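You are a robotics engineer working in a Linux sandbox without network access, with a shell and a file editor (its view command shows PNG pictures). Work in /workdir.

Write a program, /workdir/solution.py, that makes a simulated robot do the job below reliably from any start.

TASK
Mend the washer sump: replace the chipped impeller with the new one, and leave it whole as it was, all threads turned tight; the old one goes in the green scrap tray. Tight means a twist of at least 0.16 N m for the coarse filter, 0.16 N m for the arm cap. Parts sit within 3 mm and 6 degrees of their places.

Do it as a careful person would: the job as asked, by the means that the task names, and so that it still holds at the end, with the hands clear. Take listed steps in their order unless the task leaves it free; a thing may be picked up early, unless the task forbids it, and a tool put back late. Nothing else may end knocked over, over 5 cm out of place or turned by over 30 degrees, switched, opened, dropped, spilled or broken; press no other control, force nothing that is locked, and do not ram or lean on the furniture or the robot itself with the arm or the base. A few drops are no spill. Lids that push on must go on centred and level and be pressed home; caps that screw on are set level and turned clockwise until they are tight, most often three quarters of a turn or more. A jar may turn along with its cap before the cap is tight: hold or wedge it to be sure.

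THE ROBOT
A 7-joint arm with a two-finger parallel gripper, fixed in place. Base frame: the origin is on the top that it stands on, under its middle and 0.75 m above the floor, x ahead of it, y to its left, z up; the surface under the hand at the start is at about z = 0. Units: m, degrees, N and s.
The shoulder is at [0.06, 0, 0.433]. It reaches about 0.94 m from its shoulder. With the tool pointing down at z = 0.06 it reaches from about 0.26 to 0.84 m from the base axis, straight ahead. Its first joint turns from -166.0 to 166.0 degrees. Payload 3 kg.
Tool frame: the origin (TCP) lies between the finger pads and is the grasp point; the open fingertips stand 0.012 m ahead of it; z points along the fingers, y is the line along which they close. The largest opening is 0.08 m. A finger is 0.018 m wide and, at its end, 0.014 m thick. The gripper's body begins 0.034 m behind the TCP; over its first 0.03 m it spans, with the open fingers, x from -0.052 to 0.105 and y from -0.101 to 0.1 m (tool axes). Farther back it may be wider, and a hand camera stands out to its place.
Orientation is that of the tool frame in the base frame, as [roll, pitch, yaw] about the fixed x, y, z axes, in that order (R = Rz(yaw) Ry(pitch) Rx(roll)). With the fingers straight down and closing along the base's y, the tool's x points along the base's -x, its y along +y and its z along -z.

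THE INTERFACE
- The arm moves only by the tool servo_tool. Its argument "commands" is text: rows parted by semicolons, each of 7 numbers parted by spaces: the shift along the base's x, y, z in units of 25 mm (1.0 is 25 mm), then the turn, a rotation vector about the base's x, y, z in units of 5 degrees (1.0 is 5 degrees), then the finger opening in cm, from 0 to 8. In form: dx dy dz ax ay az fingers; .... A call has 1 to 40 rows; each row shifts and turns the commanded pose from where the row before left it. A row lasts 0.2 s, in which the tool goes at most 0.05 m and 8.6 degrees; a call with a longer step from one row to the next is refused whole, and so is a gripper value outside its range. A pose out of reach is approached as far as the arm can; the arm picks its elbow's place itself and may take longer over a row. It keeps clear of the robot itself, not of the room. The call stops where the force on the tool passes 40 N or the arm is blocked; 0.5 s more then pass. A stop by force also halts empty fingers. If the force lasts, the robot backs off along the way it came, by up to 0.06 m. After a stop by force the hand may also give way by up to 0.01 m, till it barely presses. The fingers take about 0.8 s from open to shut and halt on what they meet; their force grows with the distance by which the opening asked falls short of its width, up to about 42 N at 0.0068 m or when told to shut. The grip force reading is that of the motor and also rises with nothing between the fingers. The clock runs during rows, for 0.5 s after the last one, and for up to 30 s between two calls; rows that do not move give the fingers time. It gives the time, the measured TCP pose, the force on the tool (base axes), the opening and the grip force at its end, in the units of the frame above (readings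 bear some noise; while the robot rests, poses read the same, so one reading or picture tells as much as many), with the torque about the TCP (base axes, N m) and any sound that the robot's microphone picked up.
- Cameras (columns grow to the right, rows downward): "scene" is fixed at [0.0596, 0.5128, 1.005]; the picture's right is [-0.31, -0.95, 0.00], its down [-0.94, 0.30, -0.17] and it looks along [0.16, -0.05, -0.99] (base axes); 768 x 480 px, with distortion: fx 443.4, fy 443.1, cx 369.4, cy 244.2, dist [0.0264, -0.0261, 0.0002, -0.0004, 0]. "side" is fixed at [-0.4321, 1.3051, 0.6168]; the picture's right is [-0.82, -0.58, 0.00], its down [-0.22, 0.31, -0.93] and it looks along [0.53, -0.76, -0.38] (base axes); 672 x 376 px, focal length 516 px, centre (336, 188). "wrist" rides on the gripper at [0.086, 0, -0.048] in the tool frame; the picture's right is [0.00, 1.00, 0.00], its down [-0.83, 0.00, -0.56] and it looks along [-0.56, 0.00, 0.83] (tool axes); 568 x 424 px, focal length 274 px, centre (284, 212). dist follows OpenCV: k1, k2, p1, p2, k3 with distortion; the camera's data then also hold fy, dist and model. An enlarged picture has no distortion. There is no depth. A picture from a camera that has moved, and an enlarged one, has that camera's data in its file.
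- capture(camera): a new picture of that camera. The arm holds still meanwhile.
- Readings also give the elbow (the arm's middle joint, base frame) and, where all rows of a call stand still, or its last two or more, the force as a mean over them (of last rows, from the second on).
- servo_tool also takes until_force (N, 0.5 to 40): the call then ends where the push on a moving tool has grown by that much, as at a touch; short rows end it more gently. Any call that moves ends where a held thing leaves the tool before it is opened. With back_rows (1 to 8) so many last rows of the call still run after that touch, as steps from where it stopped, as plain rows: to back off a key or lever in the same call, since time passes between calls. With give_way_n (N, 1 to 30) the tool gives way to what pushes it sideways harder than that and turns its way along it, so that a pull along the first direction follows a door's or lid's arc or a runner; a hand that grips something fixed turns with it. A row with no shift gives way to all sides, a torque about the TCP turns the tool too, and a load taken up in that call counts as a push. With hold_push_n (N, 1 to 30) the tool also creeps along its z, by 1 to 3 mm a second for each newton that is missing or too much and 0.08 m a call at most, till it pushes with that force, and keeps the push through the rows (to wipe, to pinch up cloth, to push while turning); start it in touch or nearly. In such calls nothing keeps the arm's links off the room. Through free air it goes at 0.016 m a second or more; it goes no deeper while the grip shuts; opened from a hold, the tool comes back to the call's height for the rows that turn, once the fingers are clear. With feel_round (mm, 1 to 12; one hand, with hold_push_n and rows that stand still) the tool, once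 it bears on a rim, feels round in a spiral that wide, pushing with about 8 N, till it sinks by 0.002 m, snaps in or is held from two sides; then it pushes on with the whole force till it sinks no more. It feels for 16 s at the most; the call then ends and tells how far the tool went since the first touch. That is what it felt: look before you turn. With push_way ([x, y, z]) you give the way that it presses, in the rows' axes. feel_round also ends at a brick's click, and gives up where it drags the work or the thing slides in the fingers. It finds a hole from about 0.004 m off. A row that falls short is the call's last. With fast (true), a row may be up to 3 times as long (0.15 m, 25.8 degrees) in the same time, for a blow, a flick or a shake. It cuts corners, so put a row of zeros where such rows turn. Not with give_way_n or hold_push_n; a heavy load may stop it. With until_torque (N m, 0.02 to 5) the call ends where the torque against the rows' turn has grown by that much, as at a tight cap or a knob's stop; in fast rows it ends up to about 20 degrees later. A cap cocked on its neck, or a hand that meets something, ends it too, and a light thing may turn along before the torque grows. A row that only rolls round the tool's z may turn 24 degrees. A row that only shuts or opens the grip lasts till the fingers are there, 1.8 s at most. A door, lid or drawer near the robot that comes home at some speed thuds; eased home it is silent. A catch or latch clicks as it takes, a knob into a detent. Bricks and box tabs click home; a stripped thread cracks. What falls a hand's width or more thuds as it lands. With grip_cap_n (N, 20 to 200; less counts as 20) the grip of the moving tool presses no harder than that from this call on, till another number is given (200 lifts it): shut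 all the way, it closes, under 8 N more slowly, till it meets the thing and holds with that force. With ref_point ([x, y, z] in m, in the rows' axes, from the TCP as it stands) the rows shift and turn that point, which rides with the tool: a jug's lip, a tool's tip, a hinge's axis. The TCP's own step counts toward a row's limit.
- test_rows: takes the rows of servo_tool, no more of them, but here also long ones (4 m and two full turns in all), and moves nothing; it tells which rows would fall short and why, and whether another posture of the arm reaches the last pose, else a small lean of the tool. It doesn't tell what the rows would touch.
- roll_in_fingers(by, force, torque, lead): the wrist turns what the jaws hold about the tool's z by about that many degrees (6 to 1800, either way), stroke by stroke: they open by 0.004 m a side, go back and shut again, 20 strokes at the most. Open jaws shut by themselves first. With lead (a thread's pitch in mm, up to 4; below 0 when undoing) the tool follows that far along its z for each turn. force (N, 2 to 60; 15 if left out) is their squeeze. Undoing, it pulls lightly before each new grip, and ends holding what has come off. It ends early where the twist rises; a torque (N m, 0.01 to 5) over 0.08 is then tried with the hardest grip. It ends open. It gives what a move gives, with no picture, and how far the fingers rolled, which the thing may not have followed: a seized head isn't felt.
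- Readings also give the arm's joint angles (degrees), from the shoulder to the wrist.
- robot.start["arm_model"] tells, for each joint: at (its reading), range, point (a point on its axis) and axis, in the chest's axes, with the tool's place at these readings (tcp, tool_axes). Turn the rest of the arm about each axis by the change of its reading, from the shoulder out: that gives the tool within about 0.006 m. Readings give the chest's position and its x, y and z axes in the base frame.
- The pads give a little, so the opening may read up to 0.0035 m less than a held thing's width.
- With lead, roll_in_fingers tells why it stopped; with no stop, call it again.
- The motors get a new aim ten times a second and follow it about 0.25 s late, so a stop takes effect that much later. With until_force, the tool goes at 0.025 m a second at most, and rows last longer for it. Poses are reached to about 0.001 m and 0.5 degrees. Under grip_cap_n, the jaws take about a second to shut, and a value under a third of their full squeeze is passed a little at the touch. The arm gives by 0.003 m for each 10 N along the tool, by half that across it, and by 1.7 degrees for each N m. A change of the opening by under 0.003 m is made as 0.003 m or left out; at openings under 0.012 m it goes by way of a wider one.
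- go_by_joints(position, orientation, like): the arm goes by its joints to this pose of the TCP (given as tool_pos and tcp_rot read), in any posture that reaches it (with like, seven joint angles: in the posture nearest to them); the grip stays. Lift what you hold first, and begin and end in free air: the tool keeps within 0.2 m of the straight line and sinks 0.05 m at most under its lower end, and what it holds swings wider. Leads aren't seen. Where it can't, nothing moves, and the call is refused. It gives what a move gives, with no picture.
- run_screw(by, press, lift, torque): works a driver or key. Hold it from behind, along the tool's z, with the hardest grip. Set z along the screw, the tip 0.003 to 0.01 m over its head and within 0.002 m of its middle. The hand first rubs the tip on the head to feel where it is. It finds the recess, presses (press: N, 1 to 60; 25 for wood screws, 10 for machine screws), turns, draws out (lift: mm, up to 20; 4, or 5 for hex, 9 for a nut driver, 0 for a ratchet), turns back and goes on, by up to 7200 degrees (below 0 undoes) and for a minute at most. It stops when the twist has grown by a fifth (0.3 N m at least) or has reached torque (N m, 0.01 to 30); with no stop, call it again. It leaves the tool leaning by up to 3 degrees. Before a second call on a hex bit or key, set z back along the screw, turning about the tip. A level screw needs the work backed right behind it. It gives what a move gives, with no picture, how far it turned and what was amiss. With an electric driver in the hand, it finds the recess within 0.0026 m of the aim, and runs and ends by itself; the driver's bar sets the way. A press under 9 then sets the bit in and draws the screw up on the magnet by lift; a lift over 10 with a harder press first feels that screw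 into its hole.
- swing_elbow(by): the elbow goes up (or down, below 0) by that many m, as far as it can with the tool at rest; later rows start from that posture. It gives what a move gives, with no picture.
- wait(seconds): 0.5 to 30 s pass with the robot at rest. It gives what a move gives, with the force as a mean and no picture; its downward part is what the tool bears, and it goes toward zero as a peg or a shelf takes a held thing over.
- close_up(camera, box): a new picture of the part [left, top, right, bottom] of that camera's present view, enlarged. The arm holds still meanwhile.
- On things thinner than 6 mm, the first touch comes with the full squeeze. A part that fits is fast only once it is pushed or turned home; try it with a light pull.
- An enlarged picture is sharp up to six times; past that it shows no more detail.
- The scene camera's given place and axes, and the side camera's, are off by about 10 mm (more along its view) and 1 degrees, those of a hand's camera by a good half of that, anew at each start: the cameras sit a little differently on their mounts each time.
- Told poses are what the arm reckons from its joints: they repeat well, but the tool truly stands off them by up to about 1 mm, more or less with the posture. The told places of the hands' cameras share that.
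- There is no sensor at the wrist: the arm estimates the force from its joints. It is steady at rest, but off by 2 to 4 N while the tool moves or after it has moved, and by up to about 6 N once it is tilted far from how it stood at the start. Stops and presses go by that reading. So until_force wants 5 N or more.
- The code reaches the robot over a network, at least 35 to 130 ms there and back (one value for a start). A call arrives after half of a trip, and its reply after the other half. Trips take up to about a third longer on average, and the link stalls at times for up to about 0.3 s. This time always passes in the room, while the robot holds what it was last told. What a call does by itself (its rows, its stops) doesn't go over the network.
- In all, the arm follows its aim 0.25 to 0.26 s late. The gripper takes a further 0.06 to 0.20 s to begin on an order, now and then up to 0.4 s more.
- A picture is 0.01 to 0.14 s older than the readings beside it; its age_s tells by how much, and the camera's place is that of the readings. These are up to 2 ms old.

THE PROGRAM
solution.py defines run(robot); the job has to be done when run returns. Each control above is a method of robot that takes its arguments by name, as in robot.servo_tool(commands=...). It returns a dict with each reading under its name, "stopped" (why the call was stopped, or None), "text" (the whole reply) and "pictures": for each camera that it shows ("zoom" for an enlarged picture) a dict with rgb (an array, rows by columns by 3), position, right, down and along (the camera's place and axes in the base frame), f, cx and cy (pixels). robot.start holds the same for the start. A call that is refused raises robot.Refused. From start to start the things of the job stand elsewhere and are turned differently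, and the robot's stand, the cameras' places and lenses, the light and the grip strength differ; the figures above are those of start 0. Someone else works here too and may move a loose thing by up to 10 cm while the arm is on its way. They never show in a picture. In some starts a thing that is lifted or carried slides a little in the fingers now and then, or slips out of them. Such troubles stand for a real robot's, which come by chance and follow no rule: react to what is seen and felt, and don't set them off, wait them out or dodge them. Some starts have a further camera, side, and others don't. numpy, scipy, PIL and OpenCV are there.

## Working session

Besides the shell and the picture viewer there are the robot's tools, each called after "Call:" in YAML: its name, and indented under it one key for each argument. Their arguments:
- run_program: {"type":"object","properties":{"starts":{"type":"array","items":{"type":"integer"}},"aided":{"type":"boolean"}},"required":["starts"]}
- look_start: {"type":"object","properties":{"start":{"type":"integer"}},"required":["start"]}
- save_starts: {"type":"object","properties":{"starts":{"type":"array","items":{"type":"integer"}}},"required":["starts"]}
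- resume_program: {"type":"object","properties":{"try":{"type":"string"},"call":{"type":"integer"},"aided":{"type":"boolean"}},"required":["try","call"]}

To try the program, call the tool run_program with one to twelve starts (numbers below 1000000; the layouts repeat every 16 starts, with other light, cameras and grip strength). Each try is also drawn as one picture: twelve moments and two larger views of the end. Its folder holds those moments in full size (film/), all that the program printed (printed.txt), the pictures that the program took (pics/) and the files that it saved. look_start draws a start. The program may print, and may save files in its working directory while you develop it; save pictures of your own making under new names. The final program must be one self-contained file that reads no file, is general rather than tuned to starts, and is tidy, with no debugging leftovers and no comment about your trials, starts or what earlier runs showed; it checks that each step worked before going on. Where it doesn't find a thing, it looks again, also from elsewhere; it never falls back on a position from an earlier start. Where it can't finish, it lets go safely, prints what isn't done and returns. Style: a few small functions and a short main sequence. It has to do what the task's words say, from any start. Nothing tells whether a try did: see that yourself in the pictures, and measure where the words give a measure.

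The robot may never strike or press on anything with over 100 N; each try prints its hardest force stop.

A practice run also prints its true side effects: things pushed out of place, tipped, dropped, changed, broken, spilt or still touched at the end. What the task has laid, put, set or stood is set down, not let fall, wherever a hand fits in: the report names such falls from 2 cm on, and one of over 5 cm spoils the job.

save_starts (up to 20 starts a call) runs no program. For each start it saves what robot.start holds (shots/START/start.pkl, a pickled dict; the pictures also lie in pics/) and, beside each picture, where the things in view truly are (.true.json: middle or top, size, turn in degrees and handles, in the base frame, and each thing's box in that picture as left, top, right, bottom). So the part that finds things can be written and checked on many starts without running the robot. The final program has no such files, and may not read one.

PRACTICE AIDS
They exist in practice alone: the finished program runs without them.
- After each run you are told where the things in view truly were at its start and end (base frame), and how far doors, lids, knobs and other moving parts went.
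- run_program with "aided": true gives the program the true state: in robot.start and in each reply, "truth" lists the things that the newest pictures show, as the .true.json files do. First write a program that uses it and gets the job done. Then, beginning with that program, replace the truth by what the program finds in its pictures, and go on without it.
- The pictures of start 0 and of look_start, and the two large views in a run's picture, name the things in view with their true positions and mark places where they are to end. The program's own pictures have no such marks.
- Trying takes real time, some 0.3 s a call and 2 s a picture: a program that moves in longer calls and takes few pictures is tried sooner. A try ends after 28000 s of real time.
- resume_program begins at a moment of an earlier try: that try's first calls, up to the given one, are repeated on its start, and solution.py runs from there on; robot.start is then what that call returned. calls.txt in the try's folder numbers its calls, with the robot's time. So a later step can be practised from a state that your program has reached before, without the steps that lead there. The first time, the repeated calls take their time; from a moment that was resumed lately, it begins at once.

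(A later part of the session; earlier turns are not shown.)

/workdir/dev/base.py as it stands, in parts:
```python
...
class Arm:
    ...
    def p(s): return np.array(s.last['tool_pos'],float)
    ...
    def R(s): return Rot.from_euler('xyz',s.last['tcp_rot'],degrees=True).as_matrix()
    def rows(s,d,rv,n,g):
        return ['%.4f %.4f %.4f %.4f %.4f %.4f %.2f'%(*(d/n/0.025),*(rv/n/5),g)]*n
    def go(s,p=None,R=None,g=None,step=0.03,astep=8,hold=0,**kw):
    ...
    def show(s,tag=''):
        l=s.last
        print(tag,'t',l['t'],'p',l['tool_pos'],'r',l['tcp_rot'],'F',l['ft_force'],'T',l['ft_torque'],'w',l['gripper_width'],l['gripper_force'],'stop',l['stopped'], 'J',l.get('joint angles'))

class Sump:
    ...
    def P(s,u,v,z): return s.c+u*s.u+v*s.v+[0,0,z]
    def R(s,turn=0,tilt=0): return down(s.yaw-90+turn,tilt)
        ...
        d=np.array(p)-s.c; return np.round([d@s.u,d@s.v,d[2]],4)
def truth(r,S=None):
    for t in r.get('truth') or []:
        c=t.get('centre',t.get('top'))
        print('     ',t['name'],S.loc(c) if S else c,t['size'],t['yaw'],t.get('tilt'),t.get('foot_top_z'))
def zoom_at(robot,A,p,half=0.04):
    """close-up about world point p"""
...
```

```bash
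cd /workdir; cat > dev/mont.py <<'EOF'
import sys,glob,os
from PIL import Image, ImageDraw
# mont.py run out cols [names...]   (wrist/zoom pictures are turned by 180 deg)
run=sorted(glob.glob(f'/workdir/runs/{sys.argv[1]}*'))[-1]; out=sys.argv[2]; cols=int(sys.argv[3]); names=sys.argv[4:]
fs=sorted(f for f in glob.glob(run+'/pics/*.png') if not os.path.basename(f).startswith('000'))
if names:
    if len(names)==1 and ':' in names[0]:
        a,b=names[0].split(':'); fs=fs[int(a or 0):int(b) if b else None]
    else: fs=[f for f in fs if any(os.path.basename(f).startswith(n) for n in names)]
sc=float(os.environ.get('SC',1))
w,h=int(568*sc),int(424*sc)
M=Image.new('RGB',(w*cols,h*((len(fs)+cols-1)//cols)))
for i,f in enumerate(fs):
    im=Image.open(f).convert('RGB')
    if im.size==(568,424): im=im.rotate(180)
    g=float(os.environ.get('GAMMA',1))
    if g!=1: im=im.point(lambda v:int(255*(v/255)**g))
    im=im.resize((w,h),Image.LANCZOS); ImageDraw.Draw(im).text((3,3),os.path.basename(f),fill=(255,255,0))
    M.paste(im,((i%cols)*w,(i//cols)*h))
M.save('/workdir/pics/'+out+'.png'); print(len(fs),M.size)
EOF
cut -c1-220 runs/003_start4/printed.txt | head -32; python3 dev/mont.py 003 v 3
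```

```text
 t 6.8 p [0.4182, -0.0349, 0.1999] r [179.9, -0.1, 135.2] F [0.0, 0.1, 0.8] T [-0.09, 0.17, -0.03] w 0.05 0.1 stop None J [-6.7, -0.5, 1.2, 163.3, 0.6, 17.2, 38.8]
 t 9.2 p [0.4184, -0.0353, 0.1299] r [179.9, -0.1, 135.2] F [-1.5, 0.5, 0.5] T [-0.11, -0.04, 0.02] w 0.05 0.1 stop None J [-6.3, 15.7, 0.6, 160.6, -0.1, 3.7, 39.1]
 t 10.5 p [0.4177, -0.0345, 0.1298] r [-179.8, 0.2, 134.7] F [0.0, 1.8, -0.4] T [-0.36, 0.02, 0.04] w 0.05 0.0 stop None J [-4.4, 15.7, -1.0, 160.8, -0.5, 3.5, 40.4]
grip t 12.8 p [0.4176, -0.0346, 0.1298] r [-179.8, 0.2, 134.8] F [-0.3, 0.8, -0.3] T [-0.3, 0.01, 0.08] w 0.0312 35.1 stop None J [-4.4, 15.7, -1.0, 160.8, -0.5, 3.5, 40.4]
t: 12.8
tool_pos: [0.4176, -0.0346, 0.1298]
tcp_rot: [-179.8, 0.2, 134.8]
ft_force: [-0.3, 0.8, -0.3]
mean force: [-0.26, 1.09, -0.2]
ft_torque: [-0.3, 0.01, 0.08]
gripper_width: 0.0312
gripper_force: 35.1
joint angles: [-4.4, 15.7, -1.0, 160.8, -0.5, 3.5, 40.4]
elbow: [0.224, -0.014, 0.7151]
joints allow a turn about the tool's z of: [130.0, -300.0]
chest position: [0.0001, -0.0001, 0.4332]
chest axes: [[1.0, 0.0, 0.0], [0.0, 1.0, 0.0], [0.0, 0.0, 1.0]]
turn t 14.6 p [0.4176, -0.0347, 0.1299] r [-179.8, 0.2, 154.7] F [0.4, -1.4, 1.6] T [0.03, 0.15, -0.03] w 0.0312 35.5 stop None J [-8.4, 15.7, 1.0, 160.7, -8.2, 3.4, 26.0]
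turn t 16.5 p [0.4176, -0.0348, 0.13] r [-179.8, 0.2, 174.7] F [-0.4, -1.2, 2.3] T [-0.03, 0.03, 0.04] w 0.0312 35.3 stop None J [-12.5, 15.8, 3.1, 160.5, -15.9, 3.6, 11.6]
turn t 18.3 p [0.4176, -0.0349, 0.1302] r [-179.9, 0.2, -165.4] F [0.0, 1.9, 1.6] T [-0.28, 0.1, 0.11] w 0.0312 35.2 stop None J [-16.9, 16.0, 5.7, 160.1, -23.1, 4.1, -3.0]
turn t 20.1 p [0.4176, -0.0349, 0.1303] r [-179.9, 0.1, -145.4] F [-1.9, -2.3, 0.4] T [-0.3, 0.11, 0.04] w 0.0312 35.0 stop None J [-21.5, 16.3, 8.7, 159.5, -29.8, 4.9, -18.1]
turn t 21.9 p [0.4176, -0.0348, 0.1306] r [-179.9, 0.1, -125.3] F [-1.8, -2.3, 2.9] T [-0.13, 0.09, 0.02] w 0.0312 35.3 stop None J [-26.4, 16.7, 12.1, 158.8, -35.9, 5.8, -33.8]
turn t 23.8 p [0.4177, -0.0349, 0.1307] r [-179.9, 0.2, -105.2] F [-2.4, -1.2, 5.2] T [-0.07, 0.0, 0.01] w 0.0312 35.2 stop None J [-31.1, 17.3, 15.6, 158.2, -41.3, 6.7, -49.9]
turn t 25.6 p [0.4178, -0.0349, 0.1308] r [-179.9, 0.2, -85.2] F [-1.0, -1.0, 5.3] T [-0.04, 0.08, 0.14] w 0.0312 35.3 stop None J [-35.8, 17.9, 19.4, 157.5, -45.9, 7.9, -66.6]
turn t 27.4 p [0.4179, -0.0348, 0.131] r [-179.8, 0.1, -65.1] F [0.0, -1.9, 6.7] T [-0.17, 0.25, 0.12] w 0.0312 35.0 stop None J [-40.3, 18.6, 23.0, 156.9, -50.0, 9.1, -83.7]
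turn t 29.2 p [0.418, -0.0348, 0.1311] r [180.0, 0.1, -45.3] F [0.7, -2.6, 4.5] T [-0.12, 0.23, 0.01] w 0.0312 35.4 stop None J [-46.1, 19.7, 28.0, 156.2, -55.0, 11.0, -99.8]
turn t 31.0 p [0.4179, -0.0346, 0.1313] r [179.8, 0.1, -25.4] F [1.7, -1.9, 4.2] T [-0.25, 0.18, -0.06] w 0.0312 35.4 stop None J [-49.8, 20.5, 31.3, 155.7, -57.8, 12.6, -117.6]
turn t 32.9 p [0.4179, -0.0345, 0.1315] r [179.7, 0.4, -5.1] F [-0.8, 0.7, 4.9] T [-0.52, 0.16, 0.0] w 0.0312 34.7 stop None J [-53.4, 21.4, 34.5, 155.2, -60.3, 14.2, -136.0]
turn t 34.7 p [0.4179, -0.0344, 0.1316] r [179.8, 0.3, 14.6] F [-0.2, 1.4, 6.8] T [-0.3, 0.2, 0.06] w 0.0312 34.9 stop None J [-56.6, 22.4, 37.3, 154.9, -63.0, 15.3, -153.9]
      new impeller [-0.124  -0.1333  0.025 ] [0.04, 0.04, 0.025] 105.0 0 [0.012, 0.037]
      flat sieve [-0.0002  0.0004  0.08  ] [0.237, 0.158, 0.024] -135.0 0 [0.068, 0.092]
      fine filter [ 0.004  -0.0364  0.053 ] [0.058, 0.058, 0.058] -135.0 0 [0.024, 0.082]
5 (1704, 848)
```

View /workdir/pics/v.png

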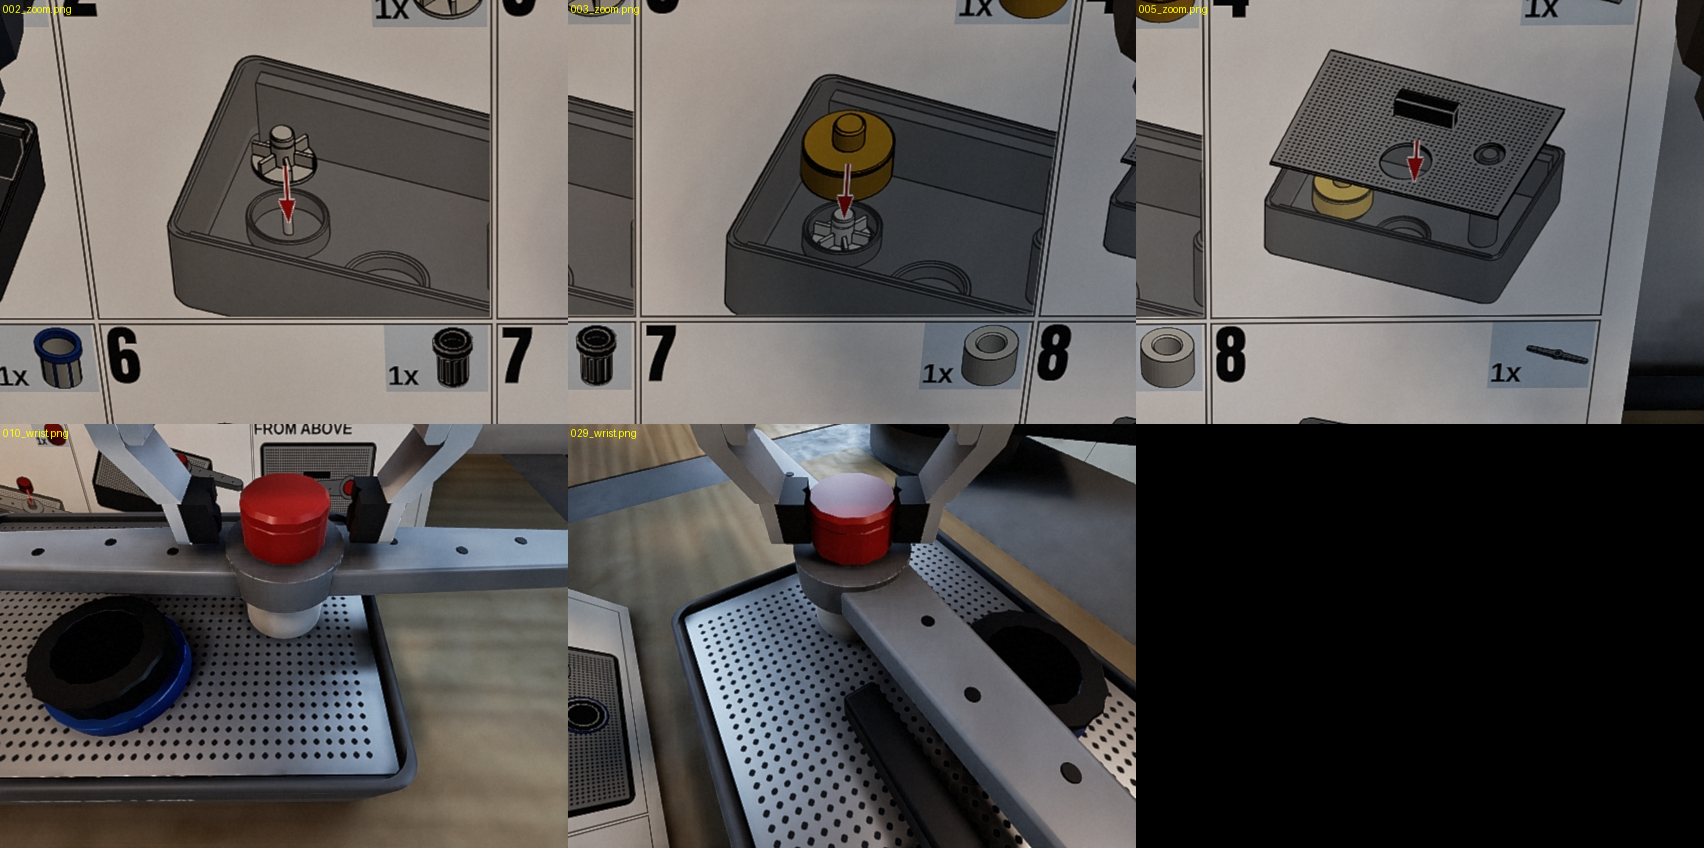

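```bash
cd /workdir; head -12 runs/003_start4/calls.txt; cat dev/base.py > solution.py; cat >> solution.py <<'EOF'

def run(robot):
    A=Arm(robot); S=Sump([0.4716,0.0191],-135); A.show()
    r=robot.roll_in_fingers(by=-1080,lead=-3,force=25); A.last=r; print(r['text'])
    r=robot.capture(camera='wrist'); truth(r,S)
EOF
sed -i 's/        c=t.get(.centre.,t.get(.top.))/        c=t.get("centre",t.get("top"))\n        if t["name"] in ("leaflet","dishwasher sump board","scrap tray") or (only and not any(o in t["name"] for o in only)): continue/; s/def truth(r,S=None):/def truth(r,S=None,only=None):/' dev/base.py; grep -n -A5 "def truth" dev/base.py
```

```text
1 2.2 s servo_tool
2 2.3 s close_up
3 2.4 s close_up
4 4.3 s servo_tool
5 4.4 s close_up
6 6.8 s servo_tool
7 9.2 s servo_tool
8 10.5 s servo_tool
9 10.6 s capture
10 12.8 s servo_tool
11 14.6 s servo_tool
12 16.5 s servo_tool
40:def truth(r,S=None,only=None):
41-    for t in r.get('truth') or []:
42-        c=t.get("centre",t.get("top"))
43-        if t["name"] in ("leaflet","dishwasher sump board","scrap tray") or (only and not any(o in t["name"] for o in only)): continue
44-        print('     ',t['name'],S.loc(c) if S else c,t['size'],t['yaw'],t.get('tilt'),t.get('foot_top_z'))
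45-def zoom_at(robot,A,p,half=0.04):
```

Call:
resume_program:
  try: "003_start4"
  call: 9
  aided: true

```text
start 4: the program ran to its end; ended at 74 s after 2 calls; force stops 0; side effects: none; picture: runs/004_start4/film.png
truly, at the start (base frame, m): new impeller middle [0.465, 0.201, 0.025], turned 105.0 degrees; flat sieve middle [0.472, 0.019, 0.08], turned -135.0 degrees; fine filter middle [0.443, 0.042, 0.053], turned -135.0 degrees; bearing ring middle [0.418, -0.035, 0.085], turned -135.0 degrees; spray arm middle [0.418, -0.035, 0.107], turned -135.0 degrees; coarse filter middle [0.443, 0.042, 0.06], turned -135.0 degrees; arm cap middle [0.418, -0.035, 0.125], turned -135.0 degrees; scrap tray top [0.666, 0.178, 0.016], turned -135.0 degrees; washer sump middle [0.472, 0.019, 0.07], turned -135.0 degrees; leaflet middle [0.632, -0.141, 0.145], turned -135.0 degrees; dishwasher sump board middle [0.521, -0.031, 0.006], turned -135.0 degrees
truly, at the end (base frame, m): new impeller middle [0.465, 0.201, 0.025], turned 105.0 degrees; flat sieve middle [0.471, 0.019, 0.08], turned -135.0 degrees; fine filter middle [0.443, 0.042, 0.053], turned -135.0 degrees; bearing ring middle [0.418, -0.035, 0.085], turned -135.0 degrees; spray arm middle [0.418, -0.035, 0.107], turned -135.0 degrees; coarse filter middle [0.443, 0.042, 0.06], turned -135.0 degrees; arm cap middle [0.418, -0.035, 0.131], turned -34.0 degrees; scrap tray top [0.666, 0.178, 0.016], turned -135.0 degrees; washer sump middle [0.471, 0.019, 0.07], turned -135.0 degrees; dishwasher sump board middle [0.521, -0.031, 0.006], turned -135.0 degrees; leaflet middle [0.632, -0.141, 0.145], turned -135.0 degrees; green scrap tray middle [0.666, 0.178, 0.023], turned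 -135.0 degrees
 t 10.6 p [0.4176, -0.0344, 0.1299] r [-179.8, 0.2, 134.8] F [-0.1, 1.7, -0.4] T [-0.34, 0.0, 0.06] w 0.05 0.1 stop None J [-4.4, 15.7, -1.0, 160.8, -0.5, 3.5, 40.4]
t: 73.4
tool_pos: [0.4173, -0.0346, 0.1368]
tcp_rot: [-179.7, -0.2, 56.1]
ft_force: [0.4, 0.4, 0.7]
mean force: [0.34, 0.29, 0.77]
ft_torque: [-0.19, 0.11, -0.05]
gripper_width: 0.0484
gripper_force: 0.2
joint angles: [-60.8, 22.2, 41.1, 155.5, -62.0, 16.0, -196.9]
elbow: [0.1939, -0.1282, 0.7022]
chest position: [0.0001, -0.0001, 0.4332]
chest axes: [[1.0, 0.0, 0.0], [0.0, 1.0, 0.0], [0.0, 0.0, 1.0]]
fingers rolled: -821.0
strokes: 6
      new impeller [-0.124  -0.1333  0.025 ] [0.04, 0.04, 0.025] 105.0 0 [0.012, 0.037]
      flat sieve [ 0.0005 -0.0004  0.08  ] [0.237, 0.158, 0.024] -135.0 0 [0.068, 0.092]
      fine filter [ 0.004  -0.0364  0.053 ] [0.058, 0.058, 0.058] -135.0 0 [0.024, 0.082]
      bearing ring [0.0762 0.0004 0.085 ] [0.038, 0.038, 0.026] -135.0 0 [0.072, 0.098]
      spray arm [0.0762 0.0004 0.107 ] [0.296, 0.048, 0.017] -135.0 0 [0.098, 0.115]
      coarse filter [ 0.004  -0.0364  0.06  ] [0.052, 0.052, 0.071] -135.0 0 [0.024, 0.095]
      arm cap [0.0762 0.0004 0.131 ] [0.032, 0.032, 0.018] -34.0 0 [0.122, 0.14]
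      scrap tray [-0.2498  0.0251  0.016 ] [0.104, 0.084] -135.0 None None
      washer sump [ 0.0005 -0.0004  0.07  ] [0.25, 0.17, 0.116] -135.0 0 [0.012, 0.128]
      dishwasher sump board [0.0005 0.0704 0.006 ] [0.76, 0.52, 0.012] -135.0 0 [0.0, 0.012]
      leaflet [-2.000e-04  2.266e-01  1.450e-01] [0.42, 0.193, 0.265] -135.0 0 [0.012, 0.277]
      green scrap tray [-0.2498  0.0251  0.023 ] [0.11, 0.09, 0.022] -135.0 0 [0.012, 0.034]
```

```bash
cd /workdir; cat runs/004_start4/calls.txt | tail -3; cat dev/base.py > solution.py; cat >> solution.py <<'EOF'

def run(robot):
    A=Arm(robot); S=Sump([0.4716,0.0191],-135); A.show()
    r=robot.roll_in_fingers(by=-1080,lead=-3,force=25); A.last=r; print(r['text']); print(r.keys())
    r=robot.capture(camera='wrist'); truth(r,S,['cap'])
EOF
```

```text
9 10.6 s capture
10 73.4 s roll_in_fingers
11 73.6 s capture
```

Call:
resume_program:
  try: "004_start4"
  call: 10
  aided: true

```text
start 4: the program ran to its end; ended at 105 s after 2 calls; force stops 0; side effects: dw nut is still touched; picture: runs/005_start4/film.png
truly, at the start (base frame, m): new impeller middle [0.465, 0.201, 0.025], turned 105.0 degrees; flat sieve middle [0.472, 0.019, 0.08], turned -135.0 degrees; fine filter middle [0.443, 0.042, 0.053], turned -135.0 degrees; bearing ring middle [0.418, -0.035, 0.085], turned -135.0 degrees; spray arm middle [0.418, -0.035, 0.107], turned -135.0 degrees; coarse filter middle [0.443, 0.042, 0.06], turned -135.0 degrees; arm cap middle [0.418, -0.035, 0.125], turned -135.0 degrees; scrap tray top [0.666, 0.178, 0.016], turned -135.0 degrees; washer sump middle [0.472, 0.019, 0.07], turned -135.0 degrees; leaflet middle [0.632, -0.141, 0.145], turned -135.0 degrees; dishwasher sump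 board middle [0.521, -0.031, 0.006], turned -135.0 degrees
truly, at the end (base frame, m): new impeller middle [0.465, 0.201, 0.025], turned 105.0 degrees; flat sieve middle [0.471, 0.019, 0.08], turned -135.0 degrees; fine filter middle [0.443, 0.042, 0.053], turned -135.0 degrees; bearing ring middle [0.418, -0.035, 0.085], turned -135.0 degrees; spray arm middle [0.418, -0.035, 0.107], turned -135.0 degrees; coarse filter middle [0.443, 0.042, 0.06], turned -135.0 degrees; arm cap middle [0.417, -0.034, 0.137], turned -34.0 degrees; scrap tray top [0.666, 0.178, 0.016], turned -135.0 degrees; washer sump middle [0.471, 0.019, 0.07], turned -135.0 degrees; dishwasher sump board middle [0.521, -0.031, 0.006], turned -135.0 degrees; leaflet middle [0.632, -0.141, 0.145], turned -135.0 degrees; green scrap tray middle [0.666, 0.178, 0.023], turned -135.0 degrees
 t 73.4 p [0.4176, -0.0348, 0.1368] r [-179.7, -0.2, 56.1] F [0.4, 0.4, 0.7] T [-0.19, 0.11, -0.05] w 0.0484 0.0 stop None J [-60.8, 22.2, 41.1, 155.5, -62.0, 16.0, -196.9]
t: 105.3
tool_pos: [0.4174, -0.0344, 0.1434]
tcp_rot: [-179.8, 0.2, 56.1]
ft_force: [0.4, 2.6, 1.2]
ft_torque: [-0.3, 0.2, 0.0]
gripper_width: 0.0316
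gripper_force: 21.0
joint angles: [-62.2, 20.6, 43.3, 156.3, -59.3, 16.4, -198.6]
elbow: [0.1882, -0.1221, 0.7081]
chest position: [0.0001, -0.0001, 0.4332]
chest axes: [[1.0, 0.0, 0.0], [0.0, 1.0, 0.0], [0.0, 0.0, 1.0]]
fingers rolled: -360.0
strokes: 3
stopped: it has come off its thread and is still held
dict_keys(['stopped', 'text', 't', 'tool_pos', 'tcp_rot', 'ft_force', 'ft_torque', 'gripper_width', 'gripper_force', 'joint angles', 'elbow', 'chest position', 'chest axes', 'fingers rolled', 'strokes', 'truth', 'pictures'])
      arm cap [ 0.0762 -0.0011  0.137 ] [0.032, 0.032, 0.018] -34.0 0 [0.128, 0.146]
```

```bash
cd /workdir; cat runs/005_start4/calls.txt | tail -3; cat dev/base.py > solution.py; cat >> solution.py <<'EOF'

def turn_to(A,S,turn,cur):
    d=turn-cur
    n=int(np.ceil(abs(d)/20))
    A.last=A.r.servo_tool(commands=';'.join(A.rows(np.zeros(3),np.array([0,0,d]),n,A.g)))
def run(robot):
    A=Arm(robot); S=Sump([0.4716,0.0191],-135); A.show(); A.g=0
    A.go(A.p+[0,0,0.06],step=0.01); A.show()
    turn_to(A,S,0,281); A.show()
    A.go(S.P(0.076,-0.06,0.2),S.R(),hold=2); A.show()
    zoom_at(robot,A,A.p,0.03)
    zoom_at(robot,A,S.P(0.076,0,0.12),0.03)
    A.go(S.P(-0.02,-0.3,0.2),S.R()); A.show()
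    r=robot.capture(camera='wrist'); truth(r,S,['cap'])
    A.go(S.P(-0.02,-0.3,0.03),S.R()); A.show()
    A.go(S.P(-0.02,-0.3,0.008),S.R(),step=0.002,until_force=6); A.show('touch')
    r=robot.close_up(camera='scene',box=[150,200,450,400]); truth(r,S,['cap'])
    A.go(g=5,hold=3); A.go(A.p+[0,0,0.15]); 
    r=robot.capture(camera='wrist'); truth(r,S,['cap'])
    # spray arm: grip across, on the hub
    A.go(S.P(0.076,0,0.2),S.R(90),g=7,hold=2); A.show()
    A.go(S.P(0.076,0,0.112),S.R(90),step=0.01,hold=2); A.show()
    r=robot.capture(camera='wrist')
    A.go(g=0,hold=3); A.show('grip')
    A.go(A.p+[0,0,0.06],step=0.005); A.show('lift')
    r=robot.capture(camera='wrist'); truth(r,S,['arm','ring'])
    r=robot.capture(camera='side'); r=robot.capture(camera='scene')
EOF
```

```text
10 73.4 s roll_in_fingers
11 105.3 s roll_in_fingers
12 105.4 s capture
```

Call:
resume_program:
  try: "005_start4"
  call: 11
  aided: true

```text
start 4: the program ran to its end; ended at 135 s after 21 calls; force stops 0; side effects: dw arm is still touched; picture: runs/006_start4/film.png
truly, at the start (base frame, m): new impeller middle [0.465, 0.201, 0.025], turned 105.0 degrees; flat sieve middle [0.472, 0.019, 0.08], turned -135.0 degrees; fine filter middle [0.443, 0.042, 0.053], turned -135.0 degrees; bearing ring middle [0.418, -0.035, 0.085], turned -135.0 degrees; spray arm middle [0.418, -0.035, 0.107], turned -135.0 degrees; coarse filter middle [0.443, 0.042, 0.06], turned -135.0 degrees; arm cap middle [0.418, -0.035, 0.125], turned -135.0 degrees; scrap tray top [0.666, 0.178, 0.016], turned -135.0 degrees; washer sump middle [0.472, 0.019, 0.07], turned -135.0 degrees; leaflet middle [0.632, -0.141, 0.145], turned -135.0 degrees; dishwasher sump board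 middle [0.521, -0.031, 0.006], turned -135.0 degrees
truly, at the end (base frame, m): new impeller middle [0.465, 0.201, 0.025], turned 105.0 degrees; flat sieve middle [0.471, 0.019, 0.08], turned -135.0 degrees; fine filter middle [0.443, 0.042, 0.053], turned -135.0 degrees; bearing ring middle [0.418, -0.035, 0.085], turned -135.0 degrees; spray arm middle [0.417, -0.035, 0.166], turned -135.0 degrees; coarse filter middle [0.443, 0.042, 0.06], turned -135.0 degrees; arm cap middle [0.274, 0.245, 0.009], turned 45.0 degrees; scrap tray top [0.666, 0.178, 0.016], turned -135.0 degrees; washer sump middle [0.471, 0.019, 0.07], turned -135.0 degrees; dishwasher sump board middle [0.521, -0.031, 0.006], turned -135.0 degrees; leaflet middle [0.632, -0.141, 0.145], turned -135.0 degrees; green scrap tray middle [0.666, 0.178, 0.023], turned -135.0 degrees
 w 0.0316 20.6 stop it has come off its thread and is still held J [-62.2, 20.6, 43.3, 156.3, -59.3, 16.4, -198.6]
 t 107.1 p [0.4177, -0.0347, 0.2037] r [-179.8, 0.1, 56.1] F [0.4, 0.2, 0.1] T [0.03, 0.09, 0.05] w 0.0312 33.8 stop None J [-102.9, 19.2, 86.6, 160.1, -47.1, 26.7, -208.6]
 t 110.8 p [0.4176, -0.0336, 0.2034] r [-179.7, 0.0, 135.8] F [0.2, -1.0, 0.4] T [0.02, 0.11, 0.01] w 0.0312 34.4 stop None J [-127.4, 2.4, 120.2, 163.3, -7.4, 18.2, 44.1]
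 t 112.2 p [0.3749, 0.0072, 0.2003] r [179.8, 0.3, 134.7] F [-0.1, -0.6, 0.5] T [0.06, 0.09, 0.12] w 0.0312 34.5 stop None J [-136.4, 8.7, 130.5, 170.5, -24.6, 16.3, 63.4]
 t 114.9 p [0.2728, 0.2462, 0.1999] r [-179.9, 0.0, 134.7] F [1.7, -1.5, 1.2] T [0.13, 0.25, 0.05] w 0.0312 34.1 stop None J [-95.3, 6.0, 140.4, 169.0, -14.0, 16.2, 104.0]
      arm cap [-0.02   -0.3009  0.194 ] [0.032, 0.032, 0.018] 45.0 0 [0.185, 0.203]
 t 117.2 p [0.2741, 0.2459, 0.0301] r [-180.0, -0.3, 134.9] F [0.5, 1.2, 1.2] T [-0.1, 0.2, 0.07] w 0.0312 34.1 stop None J [-87.8, -43.1, 156.1, 144.1, 106.0, 17.0, 12.8]
touch t 120.0 p [0.2736, 0.2454, 0.0152] r [-179.9, 0.2, 135.3] F [0.1, -1.1, 1.7] T [-0.02, 0.09, 0.04] w 0.0312 34.5 stop stopped in row 11: the force on the tool changed by as much as was asked; the commanded pose now lies on the row's line, as far along as the tool got J [-73.5, -52.0, 145.9, 143.5, 109.4, 27.8, 16.8]
      arm cap [-0.02   -0.2995  0.009 ] [0.032, 0.032, 0.018] 45.0 0 [0.0, 0.018]
      arm cap [-0.02   -0.2995  0.009 ] [0.032, 0.032, 0.018] 45.0 0 [0.0, 0.018]
 t 127.1 p [0.4178, -0.035, 0.1996] r [179.8, 0.0, -135.1] F [0.1, 0.6, 1.7] T [-0.11, 0.14, 0.11] w 0.0704 0.1 stop None J [-64.9, -0.8, 60.0, 163.3, 2.7, 17.3, -52.5]
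 t 129.9 p [0.4181, -0.0344, 0.1127] r [179.8, 0.0, -135.1] F [-0.1, -1.0, 1.1] T [0.05, 0.17, 0.05] w 0.0704 0.1 stop None J [-39.5, 23.3, 20.6, 153.8, -61.2, 9.1, -4.5]
grip t 131.9 p [0.4182, -0.0345, 0.113] r [-179.8, 0.1, -135.2] F [0.2, 0.0, 1.6] T [-0.16, 0.11, 0.05] w 0.0476 35.2 stop None J [-38.9, 23.1, 19.9, 153.8, -62.0, 8.7, -3.5]
lift t 134.9 p [0.4174, -0.0343, 0.1719] r [-179.9, 0.0, -135.2] F [-0.2, 0.7, -0.2] T [-0.13, 0.07, 0.07] w 0.0476 34.6 stop None J [-59.5, 9.6, 46.3, 161.4, -30.9, 13.7, -28.2]
      bearing ring [0.0762 0.0004 0.085 ] [0.038, 0.038, 0.026] -135.0 0 [0.072, 0.098]
      spray arm [ 0.0769 -0.0004  0.166 ] [0.296, 0.048, 0.017] -135.0 0 [0.157, 0.175]
      arm cap [-0.02   -0.2995  0.009 ] [0.032, 0.032, 0.018] 45.0 0 [0.0, 0.018]
```

```bash
cd /workdir; ls runs/006_start4/pics/*.png;  python3 dev/mont.py 006 v 3
```

```text
runs/006_start4/pics/021_zoom.png
runs/006_start4/pics/022_zoom.png
runs/006_start4/pics/024_wrist.png
runs/006_start4/pics/028_zoom.png
runs/006_start4/pics/032_wrist.png
runs/006_start4/pics/035_wrist.png
runs/006_start4/pics/039_wrist.png
runs/006_start4/pics/040_side.png
runs/006_start4/pics/041_scene.png
9 (1704, 1272)
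```

View /workdir/pics/v.png

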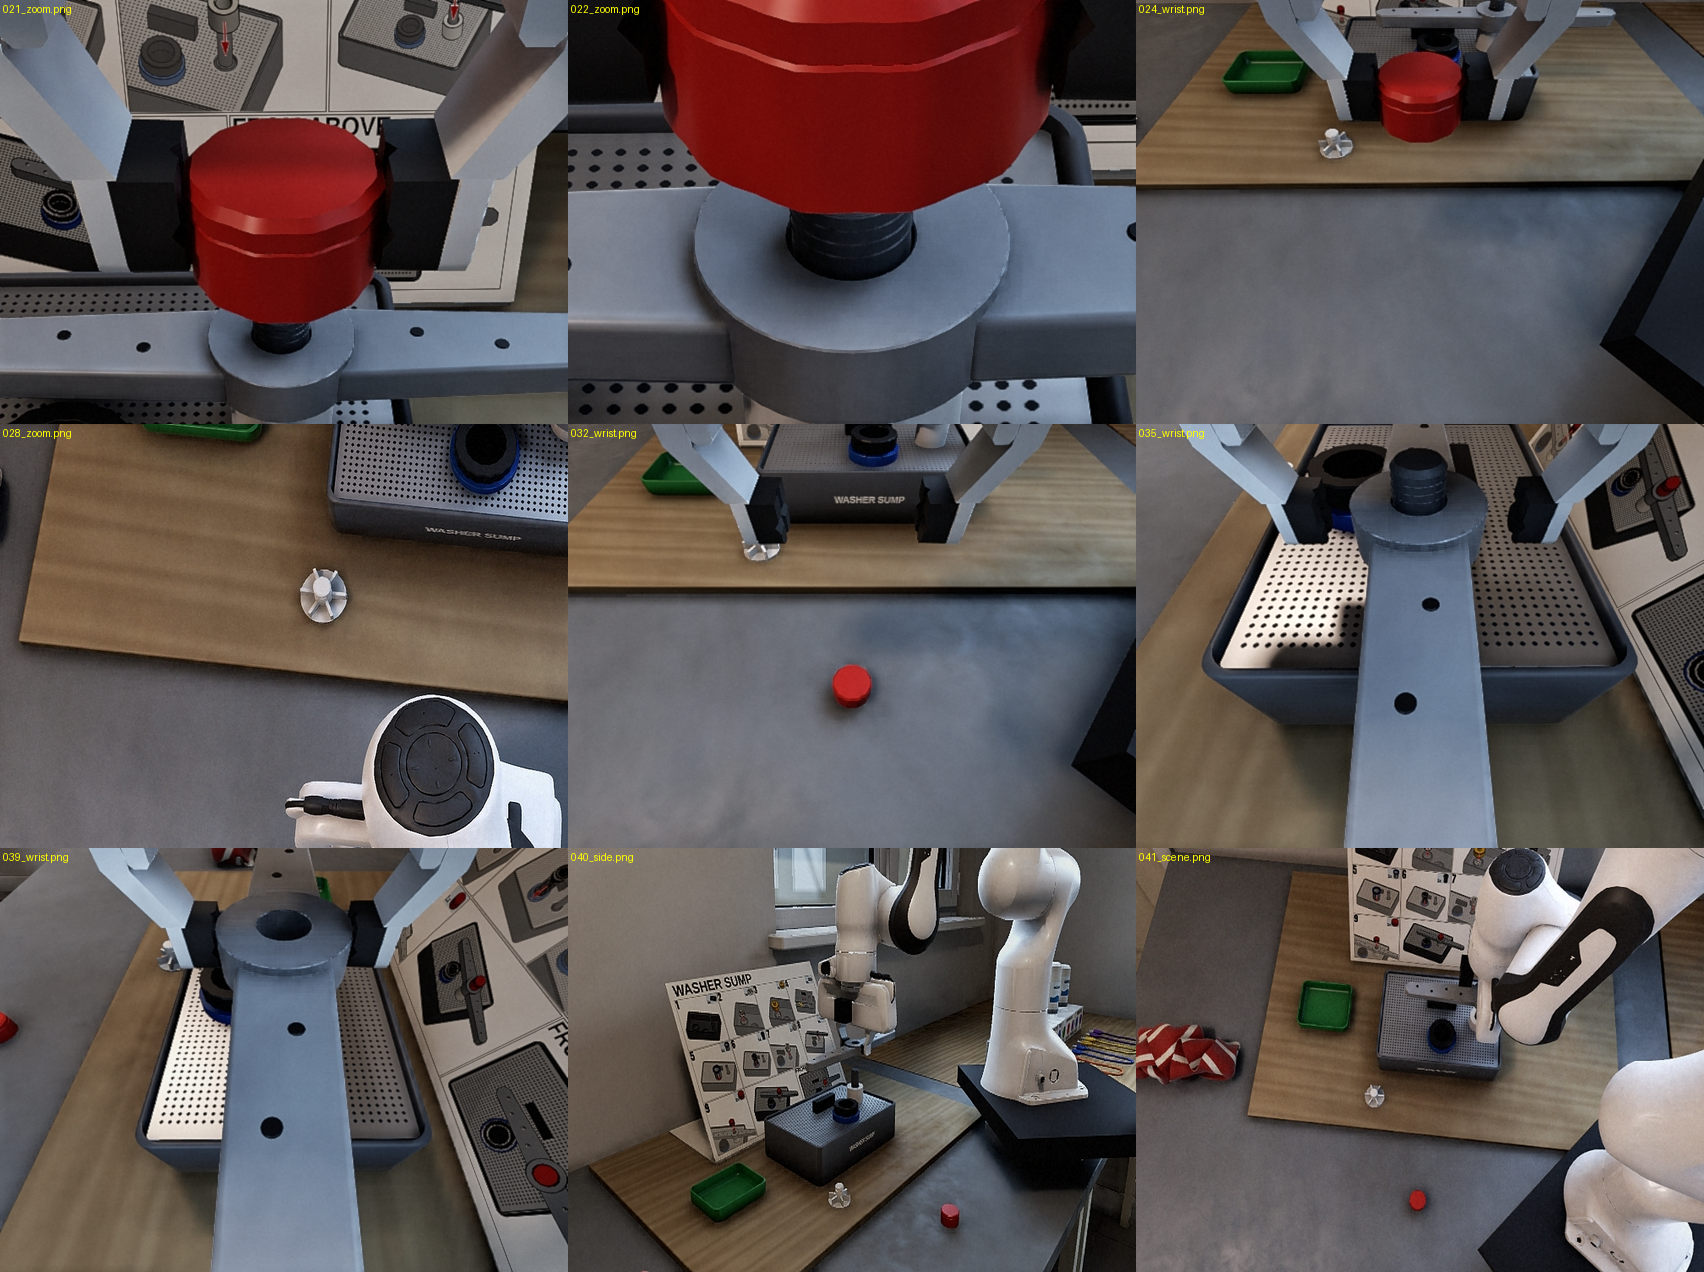

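```bash
cd /workdir; cat runs/006_start4/calls.txt | tail -3; cat >> dev/base.py <<'EOF'
def gj(A,p,R):
    h=np.degrees(np.arctan2(p[1],p[0]-0.06)); e=Rot.from_matrix(R).as_euler('xyz',degrees=True)
    j7=(h+180-e[2]+209)%360-209
    A.last=A.r.go_by_joints(position=[float(x) for x in p],orientation=[float(x) for x in e],like=[h,10,0,150,0,20,j7])
def park(A,S,u,v,z,turn,g,name):
    A.go(np.r_[A.p[:2],0.22]); A.go(S.P(u,v,0.22),S.R(turn)); 
    A.go(S.P(u,v,z+0.012),S.R(turn)); A.go(S.P(u,v,z-0.01),S.R(turn),step=0.002,until_force=6); A.show('touch')
    A.go(g=g,hold=2); A.go(A.p+[0,0,0.09])
    r=zoom_at(A.r,A,S.P(u,v,z/2),0.05); truth(r,S,[name])
    A.go(np.r_[A.p[:2],0.22])
EOF
cat dev/base.py > solution.py; cat >> solution.py <<'EOF'

def run(robot):
    A=Arm(robot); S=Sump([0.4716,0.0191],-135); A.show(); A.g=0
    park(A,S,-0.2,-0.44,0.015,90,7,'spray')
    A.go(S.P(0.076,-0.02,0.2),S.R(),g=6,hold=2); A.show()
    gj(A,S.P(0.076,-0.02,0.2),S.R()); A.show('gj')
    zoom_at(robot,A,S.P(0.076,0,0.1),0.045)
    A.go(S.P(0.076,0,0.2),S.R())
    A.go(S.P(0.076,0,0.098),S.R(),step=0.01,hold=2,until_force=8); A.show()
    r=robot.capture(camera='wrist')
    A.go(g=0,hold=3); A.show('grip')
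    A.go(A.p+[0,0,0.08],step=0.005); A.show('lift')
    r=robot.capture(camera='wrist'); truth(r,S,['ring'])
    park(A,S,-0.10,-0.3,0.026,0,6,'ring')
    A.go(S.P(0.004,-0.036,0.2),S.R(),g=7.5,hold=2); A.show()
    zoom_at(robot,A,S.P(0.076,0,0.1),0.045)
    A.go(S.P(0.004,-0.036,0.096),S.R(),step=0.01,hold=2,until_force=8); A.show()
    r=robot.capture(camera='wrist')
    for i in range(3):
        r=robot.roll_in_fingers(by=-1080,lead=-3,force=25); A.last=r; print(r['text'])
        truth(robot.capture(camera='wrist'),S,['filter'])
        if r['stopped']: break
EOF
```

```text
30 135.0 s capture
31 135.2 s capture
32 135.3 s capture
```

Call:
resume_program:
  try: "006_start4"
  call: 30
  aided: true

```text
start 4: the program ran to its end; ended at 222 s after 31 calls; force stops 0; side effects: dw coarse is still touched; picture: runs/007_start4/film.png
truly, at the start (base frame, m): new impeller middle [0.465, 0.201, 0.025], turned 105.0 degrees; flat sieve middle [0.472, 0.019, 0.08], turned -135.0 degrees; fine filter middle [0.443, 0.042, 0.053], turned -135.0 degrees; bearing ring middle [0.418, -0.035, 0.085], turned -135.0 degrees; spray arm middle [0.418, -0.035, 0.107], turned -135.0 degrees; coarse filter middle [0.443, 0.042, 0.06], turned -135.0 degrees; arm cap middle [0.418, -0.035, 0.125], turned -135.0 degrees; scrap tray top [0.666, 0.178, 0.016], turned -135.0 degrees; washer sump middle [0.472, 0.019, 0.07], turned -135.0 degrees; leaflet middle [0.632, -0.141, 0.145], turned -135.0 degrees; dishwasher sump board middle [0.521, -0.031, 0.006], turned -135.0 degrees
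truly, at the end (base frame, m): new impeller middle [0.465, 0.201, 0.025], turned 105.0 degrees; flat sieve middle [0.471, 0.019, 0.08], turned -135.0 degrees; fine filter middle [0.443, 0.042, 0.053], turned -135.0 degrees; bearing ring middle [0.33, 0.302, 0.013], turned -135.0 degrees; spray arm middle [0.302, 0.472, 0.009], turned -135.0 degrees; coarse filter middle [0.443, 0.042, 0.069], turned -24.0 degrees; arm cap middle [0.274, 0.245, 0.009], turned 45.0 degrees; scrap tray top [0.666, 0.178, 0.016], turned -135.0 degrees; washer sump middle [0.471, 0.019, 0.07], turned -135.0 degrees; dishwasher sump board middle [0.521, -0.031, 0.006], turned -135.0 degrees; leaflet middle [0.632, -0.141, 0.145], turned -135.0 degrees; green scrap tray middle [0.666, 0.178, 0.023], turned -135.0 degrees
 row's line, as far along as the tool got J [-73.4, -60.5, 143.2, 114.7, 73.3, 33.0, -28.9]
      spray arm [-0.2003 -0.4402  0.009 ] [0.296, 0.048, 0.017] -135.0 0 [0.0, 0.017]
 t 153.7 p [0.4036, -0.0201, 0.1998] r [-179.9, 0.1, 135.3] F [1.1, 1.0, 1.7] T [-0.32, 0.29, 0.08] w 0.0596 0.1 stop None J [-82.6, -29.1, 93.7, 160.9, 62.1, 33.2, -1.2]
gj t 157.2 p [0.4039, -0.0205, 0.2001] r [179.8, 0.1, 134.8] F [1.1, 1.0, 1.4] T [-0.19, 0.2, 0.13] w 0.0596 0.1 stop None J [-3.6, -2.5, 0.1, 166.2, 0.1, 16.0, 41.6]
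 t 163.2 p [0.4175, -0.0343, 0.0978] r [-179.8, 0.2, 134.7] F [-0.1, 0.6, 2.6] T [-0.04, 0.23, 0.16] w 0.0596 0.1 stop None J [-4.4, 23.2, -0.6, 158.6, 1.2, -1.8, 39.1]
grip t 165.2 p [0.4175, -0.0344, 0.0977] r [-179.8, 0.2, 134.7] F [-0.1, 0.6, 2.7] T [-0.04, 0.23, 0.16] w 0.0372 34.5 stop None J [-4.4, 23.2, -0.6, 158.6, 1.2, -1.8, 39.1]
lift t 169.0 p [0.4179, -0.0343, 0.1775] r [-179.8, 0.2, 134.7] F [-0.2, -0.5, 0.8] T [-0.05, 0.09, -0.01] w 0.0372 35.0 stop None J [-2.3, 4.6, -3.0, 162.9, -0.3, 12.5, 40.2]
      bearing ring [ 0.0754 -0.0004  0.165 ] [0.038, 0.038, 0.026] -135.0 0 [0.152, 0.178]
touch t 177.5 p [0.3299, 0.302, 0.0256] r [179.8, -0.2, 135.0] F [1.3, 0.3, 2.6] T [0.0, 0.19, 0.17] w 0.0372 34.7 stop stopped in row 8: the force on the tool changed by as much as was asked; the commanded pose now lies on the row's line, as far along as the tool got J [47.3, 40.0, -0.4, 144.8, -5.6, -5.0, 97.6]
      bearing ring [-0.0999 -0.3002  0.013 ] [0.038, 0.038, 0.026] -135.0 0 [0.0, 0.026]
 t 184.8 p [0.443, 0.0421, 0.1993] r [-179.9, 0.4, 135.2] F [0.8, 1.0, 2.7] T [-0.24, 0.27, 0.12] w 0.0752 0.0 stop None J [20.7, 2.9, -13.9, 158.9, 1.0, 18.2, 50.5]
 t 190.2 p [0.4433, 0.0422, 0.0967] r [-179.8, 0.0, 134.9] F [-0.8, 0.5, 1.8] T [-0.1, 0.15, 0.11] w 0.0752 0.1 stop None J [11.0, 24.7, -1.4, 153.7, 14.2, 1.8, 40.6]
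t: 222.2
tool_pos: [0.4431, 0.042, 0.1052]
tcp_rot: [-179.7, 0.1, 65.3]
ft_force: [0.2, 0.7, 0.9]
ft_torque: [-0.11, 0.1, -0.03]
gripper_width: 0.0512
gripper_force: 20.4
joint angles: [-41.2, 30.5, 33.7, 147.8, -69.2, 17.6, -188.3]
elbow: [0.2551, -0.11, 0.67]
chest position: [0.0001, -0.0001, 0.4332]
chest axes: [[1.0, 0.0, 0.0], [0.0, 1.0, 0.0], [0.0, 0.0, 1.0]]
fingers rolled: -471.0
strokes: 4
stopped: it has come off its thread and is still held
      fine filter [ 0.004  -0.0364  0.053 ] [0.058, 0.058, 0.058] -135.0 0 [0.024, 0.082]
      coarse filter [ 0.004  -0.0364  0.069 ] [0.052, 0.052, 0.071] -24.0 0 [0.033, 0.104]
```

```bash
cd /workdir; cat runs/007_start4/calls.txt | tail -2; cat dev/base.py > solution.py; cat >> solution.py <<'EOF'

def run(robot):
    A=Arm(robot); S=Sump([0.4716,0.0191],-135); A.show(); A.g=0
    A.go(A.p+[0,0,0.1],step=0.005); A.show('lift')
    gj(A,S.P(0.004,-0.036,0.22),S.R()); A.show('gj')
    r=robot.capture(camera='wrist'); truth(r,S,['filter'])
    robot.close_up(camera='side',box=[230,110,430,230])
    park(A,S,-0.2,-0.3,0.072,0,7.5,'coarse')
    A.go(S.P(0.004,-0.036,0.2),S.R(),g=8,hold=2); A.show()
    zoom_at(robot,A,S.P(0.004,-0.036,0.07),0.045)
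    A.go(S.P(0.004,-0.036,0.0855),S.R(),step=0.01,hold=2,until_force=8); A.show()
    r=robot.capture(camera='wrist')
    A.go(g=0,hold=3); A.show('grip')
    A.go(A.p+[0,0,0.1],step=0.005); A.show('lift')
    r=robot.capture(camera='wrist'); truth(r,S,['fine','sieve'])
    park(A,S,-0.3,-0.3,0.0615,0,8,'fine')
    A.go(S.P(0.0,0.0,0.25),S.R(),g=4,hold=2); A.show()
    r=robot.capture(camera='wrist')
    zoom_at(robot,A,S.P(0.004,-0.036,0.07),0.045)
    zoom_at(robot,A,S.P(0.076,0,0.09),0.045)
    A.go(S.P(0.0,0.03,0.16),S.R(90),g=4,hold=2); A.show()
    r=robot.capture(camera='wrist')
EOF
```

```text
60 222.2 s roll_in_fingers
61 222.3 s capture
```

Call:
resume_program:
  try: "007_start4"
  call: 60
  aided: true

```text
start 4: the program ran to its end; ended at 283 s after 33 calls; force stops 0; side effects: none; picture: runs/008_start4/film.png
truly, at the start (base frame, m): new impeller middle [0.465, 0.201, 0.025], turned 105.0 degrees; flat sieve middle [0.472, 0.019, 0.08], turned -135.0 degrees; fine filter middle [0.443, 0.042, 0.053], turned -135.0 degrees; bearing ring middle [0.418, -0.035, 0.085], turned -135.0 degrees; spray arm middle [0.418, -0.035, 0.107], turned -135.0 degrees; coarse filter middle [0.443, 0.042, 0.06], turned -135.0 degrees; arm cap middle [0.418, -0.035, 0.125], turned -135.0 degrees; scrap tray top [0.666, 0.178, 0.016], turned -135.0 degrees; washer sump middle [0.472, 0.019, 0.07], turned -135.0 degrees; leaflet middle [0.632, -0.141, 0.145], turned -135.0 degrees; dishwasher sump board middle [0.521, -0.031, 0.006], turned -135.0 degrees
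truly, at the end (base frame, m): new impeller middle [0.465, 0.201, 0.025], turned 105.0 degrees; flat sieve middle [0.472, 0.02, 0.08], turned -135.0 degrees; fine filter middle [0.472, 0.444, 0.029], turned -135.0 degrees; bearing ring middle [0.33, 0.302, 0.013], turned -135.0 degrees; spray arm middle [0.302, 0.472, 0.009], turned -135.0 degrees; coarse filter middle [0.402, 0.373, 0.036], turned 46.0 degrees; arm cap middle [0.274, 0.245, 0.009], turned 45.0 degrees; scrap tray top [0.666, 0.178, 0.016], turned -135.0 degrees; washer sump middle [0.471, 0.019, 0.07], turned -135.0 degrees; dishwasher sump board middle [0.521, -0.031, 0.006], turned -135.0 degrees; leaflet middle [0.632, -0.141, 0.145], turned -135.0 degrees; green scrap tray middle [0.666, 0.178, 0.023], turned -135.0 degrees
416, 0.2049] r [-179.7, 0.1, 65.4] F [-1.8, -0.3, -1.8] T [0.01, -0.05, -0.01] w 0.0512 34.5 stop None J [-83.9, 25.2, 80.0, 154.8, -52.4, 31.9, -202.4]
gj t 233.6 p [0.4434, 0.0414, 0.22] r [180.0, -0.1, 135.0] F [-0.2, 0.1, 2.0] T [-0.11, 0.21, 0.02] w 0.0512 34.1 stop None J [-11.9, -1.4, 18.3, 158.9, 1.3, 22.4, 50.3]
      fine filter [ 0.004  -0.0364  0.053 ] [0.058, 0.058, 0.058] -135.0 0 [0.024, 0.082]
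      coarse filter [ 0.004  -0.0364  0.183 ] [0.052, 0.052, 0.071] 46.0 0 [0.148, 0.219]
touch t 241.8 p [0.401, 0.3724, 0.0721] r [179.7, 0.1, 134.6] F [-1.6, -0.1, 3.5] T [-0.09, -0.01, 0.09] w 0.0512 34.2 stop stopped in row 8: the force on the tool changed by as much as was asked; the commanded pose now lies on the row's line, as far along as the tool got J [42.1, 36.9, 3.7, 131.0, -10.8, 12.1, 101.0]
      coarse filter [-0.201  -0.2995  0.036 ] [0.052, 0.052, 0.071] 46.0 0 [0.0, 0.071]
 t 249.0 p [0.4434, 0.0405, 0.2001] r [-179.7, -0.2, 135.4] F [-0.2, 0.6, 1.1] T [-0.19, 0.08, 0.07] w 0.08 0.1 stop None J [12.7, 2.7, -6.5, 158.6, 0.8, 19.0, 50.1]
 t 254.7 p [0.4435, 0.0424, 0.0844] r [179.8, 0.2, 134.9] F [-0.7, -0.9, 2.9] T [-0.03, 0.07, 0.11] w 0.08 0.1 stop None J [8.0, 27.4, 0.1, 153.2, 7.5, -0.8, 45.7]
grip t 256.7 p [0.4434, 0.0424, 0.0845] r [179.9, 0.2, 134.9] F [-0.7, -0.8, 2.9] T [-0.03, 0.07, 0.11] w 0.0568 34.5 stop None J [8.0, 27.4, 0.0, 153.2, 7.5, -0.8, 45.7]
lift t 261.3 p [0.4434, 0.042, 0.1848] r [179.8, 0.2, 134.9] F [0.4, -1.1, -0.1] T [-0.03, 0.1, 0.1] w 0.0568 34.9 stop None J [13.8, 5.9, -7.0, 158.6, 2.4, 15.4, 49.7]
      flat sieve [-0.0009 -0.0004  0.08  ] [0.237, 0.158, 0.024] -135.0 0 [0.068, 0.092]
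      fine filter [ 0.004  -0.0364  0.153 ] [0.058, 0.058, 0.058] -135.0 0 [0.124, 0.182]
touch t 270.3 p [0.472, 0.4435, 0.0604] r [-179.9, 0.1, 135.1] F [-0.6, -0.3, 2.4] T [-0.03, 0.04, 0.13] w 0.0568 35.2 stop stopped in row 11: the force on the tool changed by as much as was asked; the commanded pose now lies on the row's line, as far along as the tool got J [42.6, 47.5, 4.0, 109.0, -7.5, 23.9, 97.1]
      fine filter [-0.3007 -0.3002  0.029 ] [0.058, 0.058, 0.058] -135.0 0 [0.0, 0.058]
 t 278.5 p [0.4717, 0.0185, 0.2496] r [-179.9, 0.0, 135.1] F [1.0, 0.8, 1.2] T [-0.21, 0.28, 0.09] w 0.04 0.0 stop None J [12.6, -3.0, -10.2, 154.0, -1.2, 29.0, 48.4]
 t 282.4 p [0.4937, -0.0017, 0.1599] r [-179.9, 0.1, -135.2] F [0.6, 1.3, 2.8] T [-0.19, 0.2, 0.04] w 0.04 0.1 stop None J [1.0, 15.6, -1.0, 149.1, 1.0, 15.2, -45.7]
```

```bash
cd /workdir; GAMMA=0.7 SC=0.75 python3 dev/mont.py 007 v1 4;  GAMMA=0.7 SC=0.75 python3 dev/mont.py 008 v 4
```

```text
9 (1704, 954)
11 (1704, 954)
```

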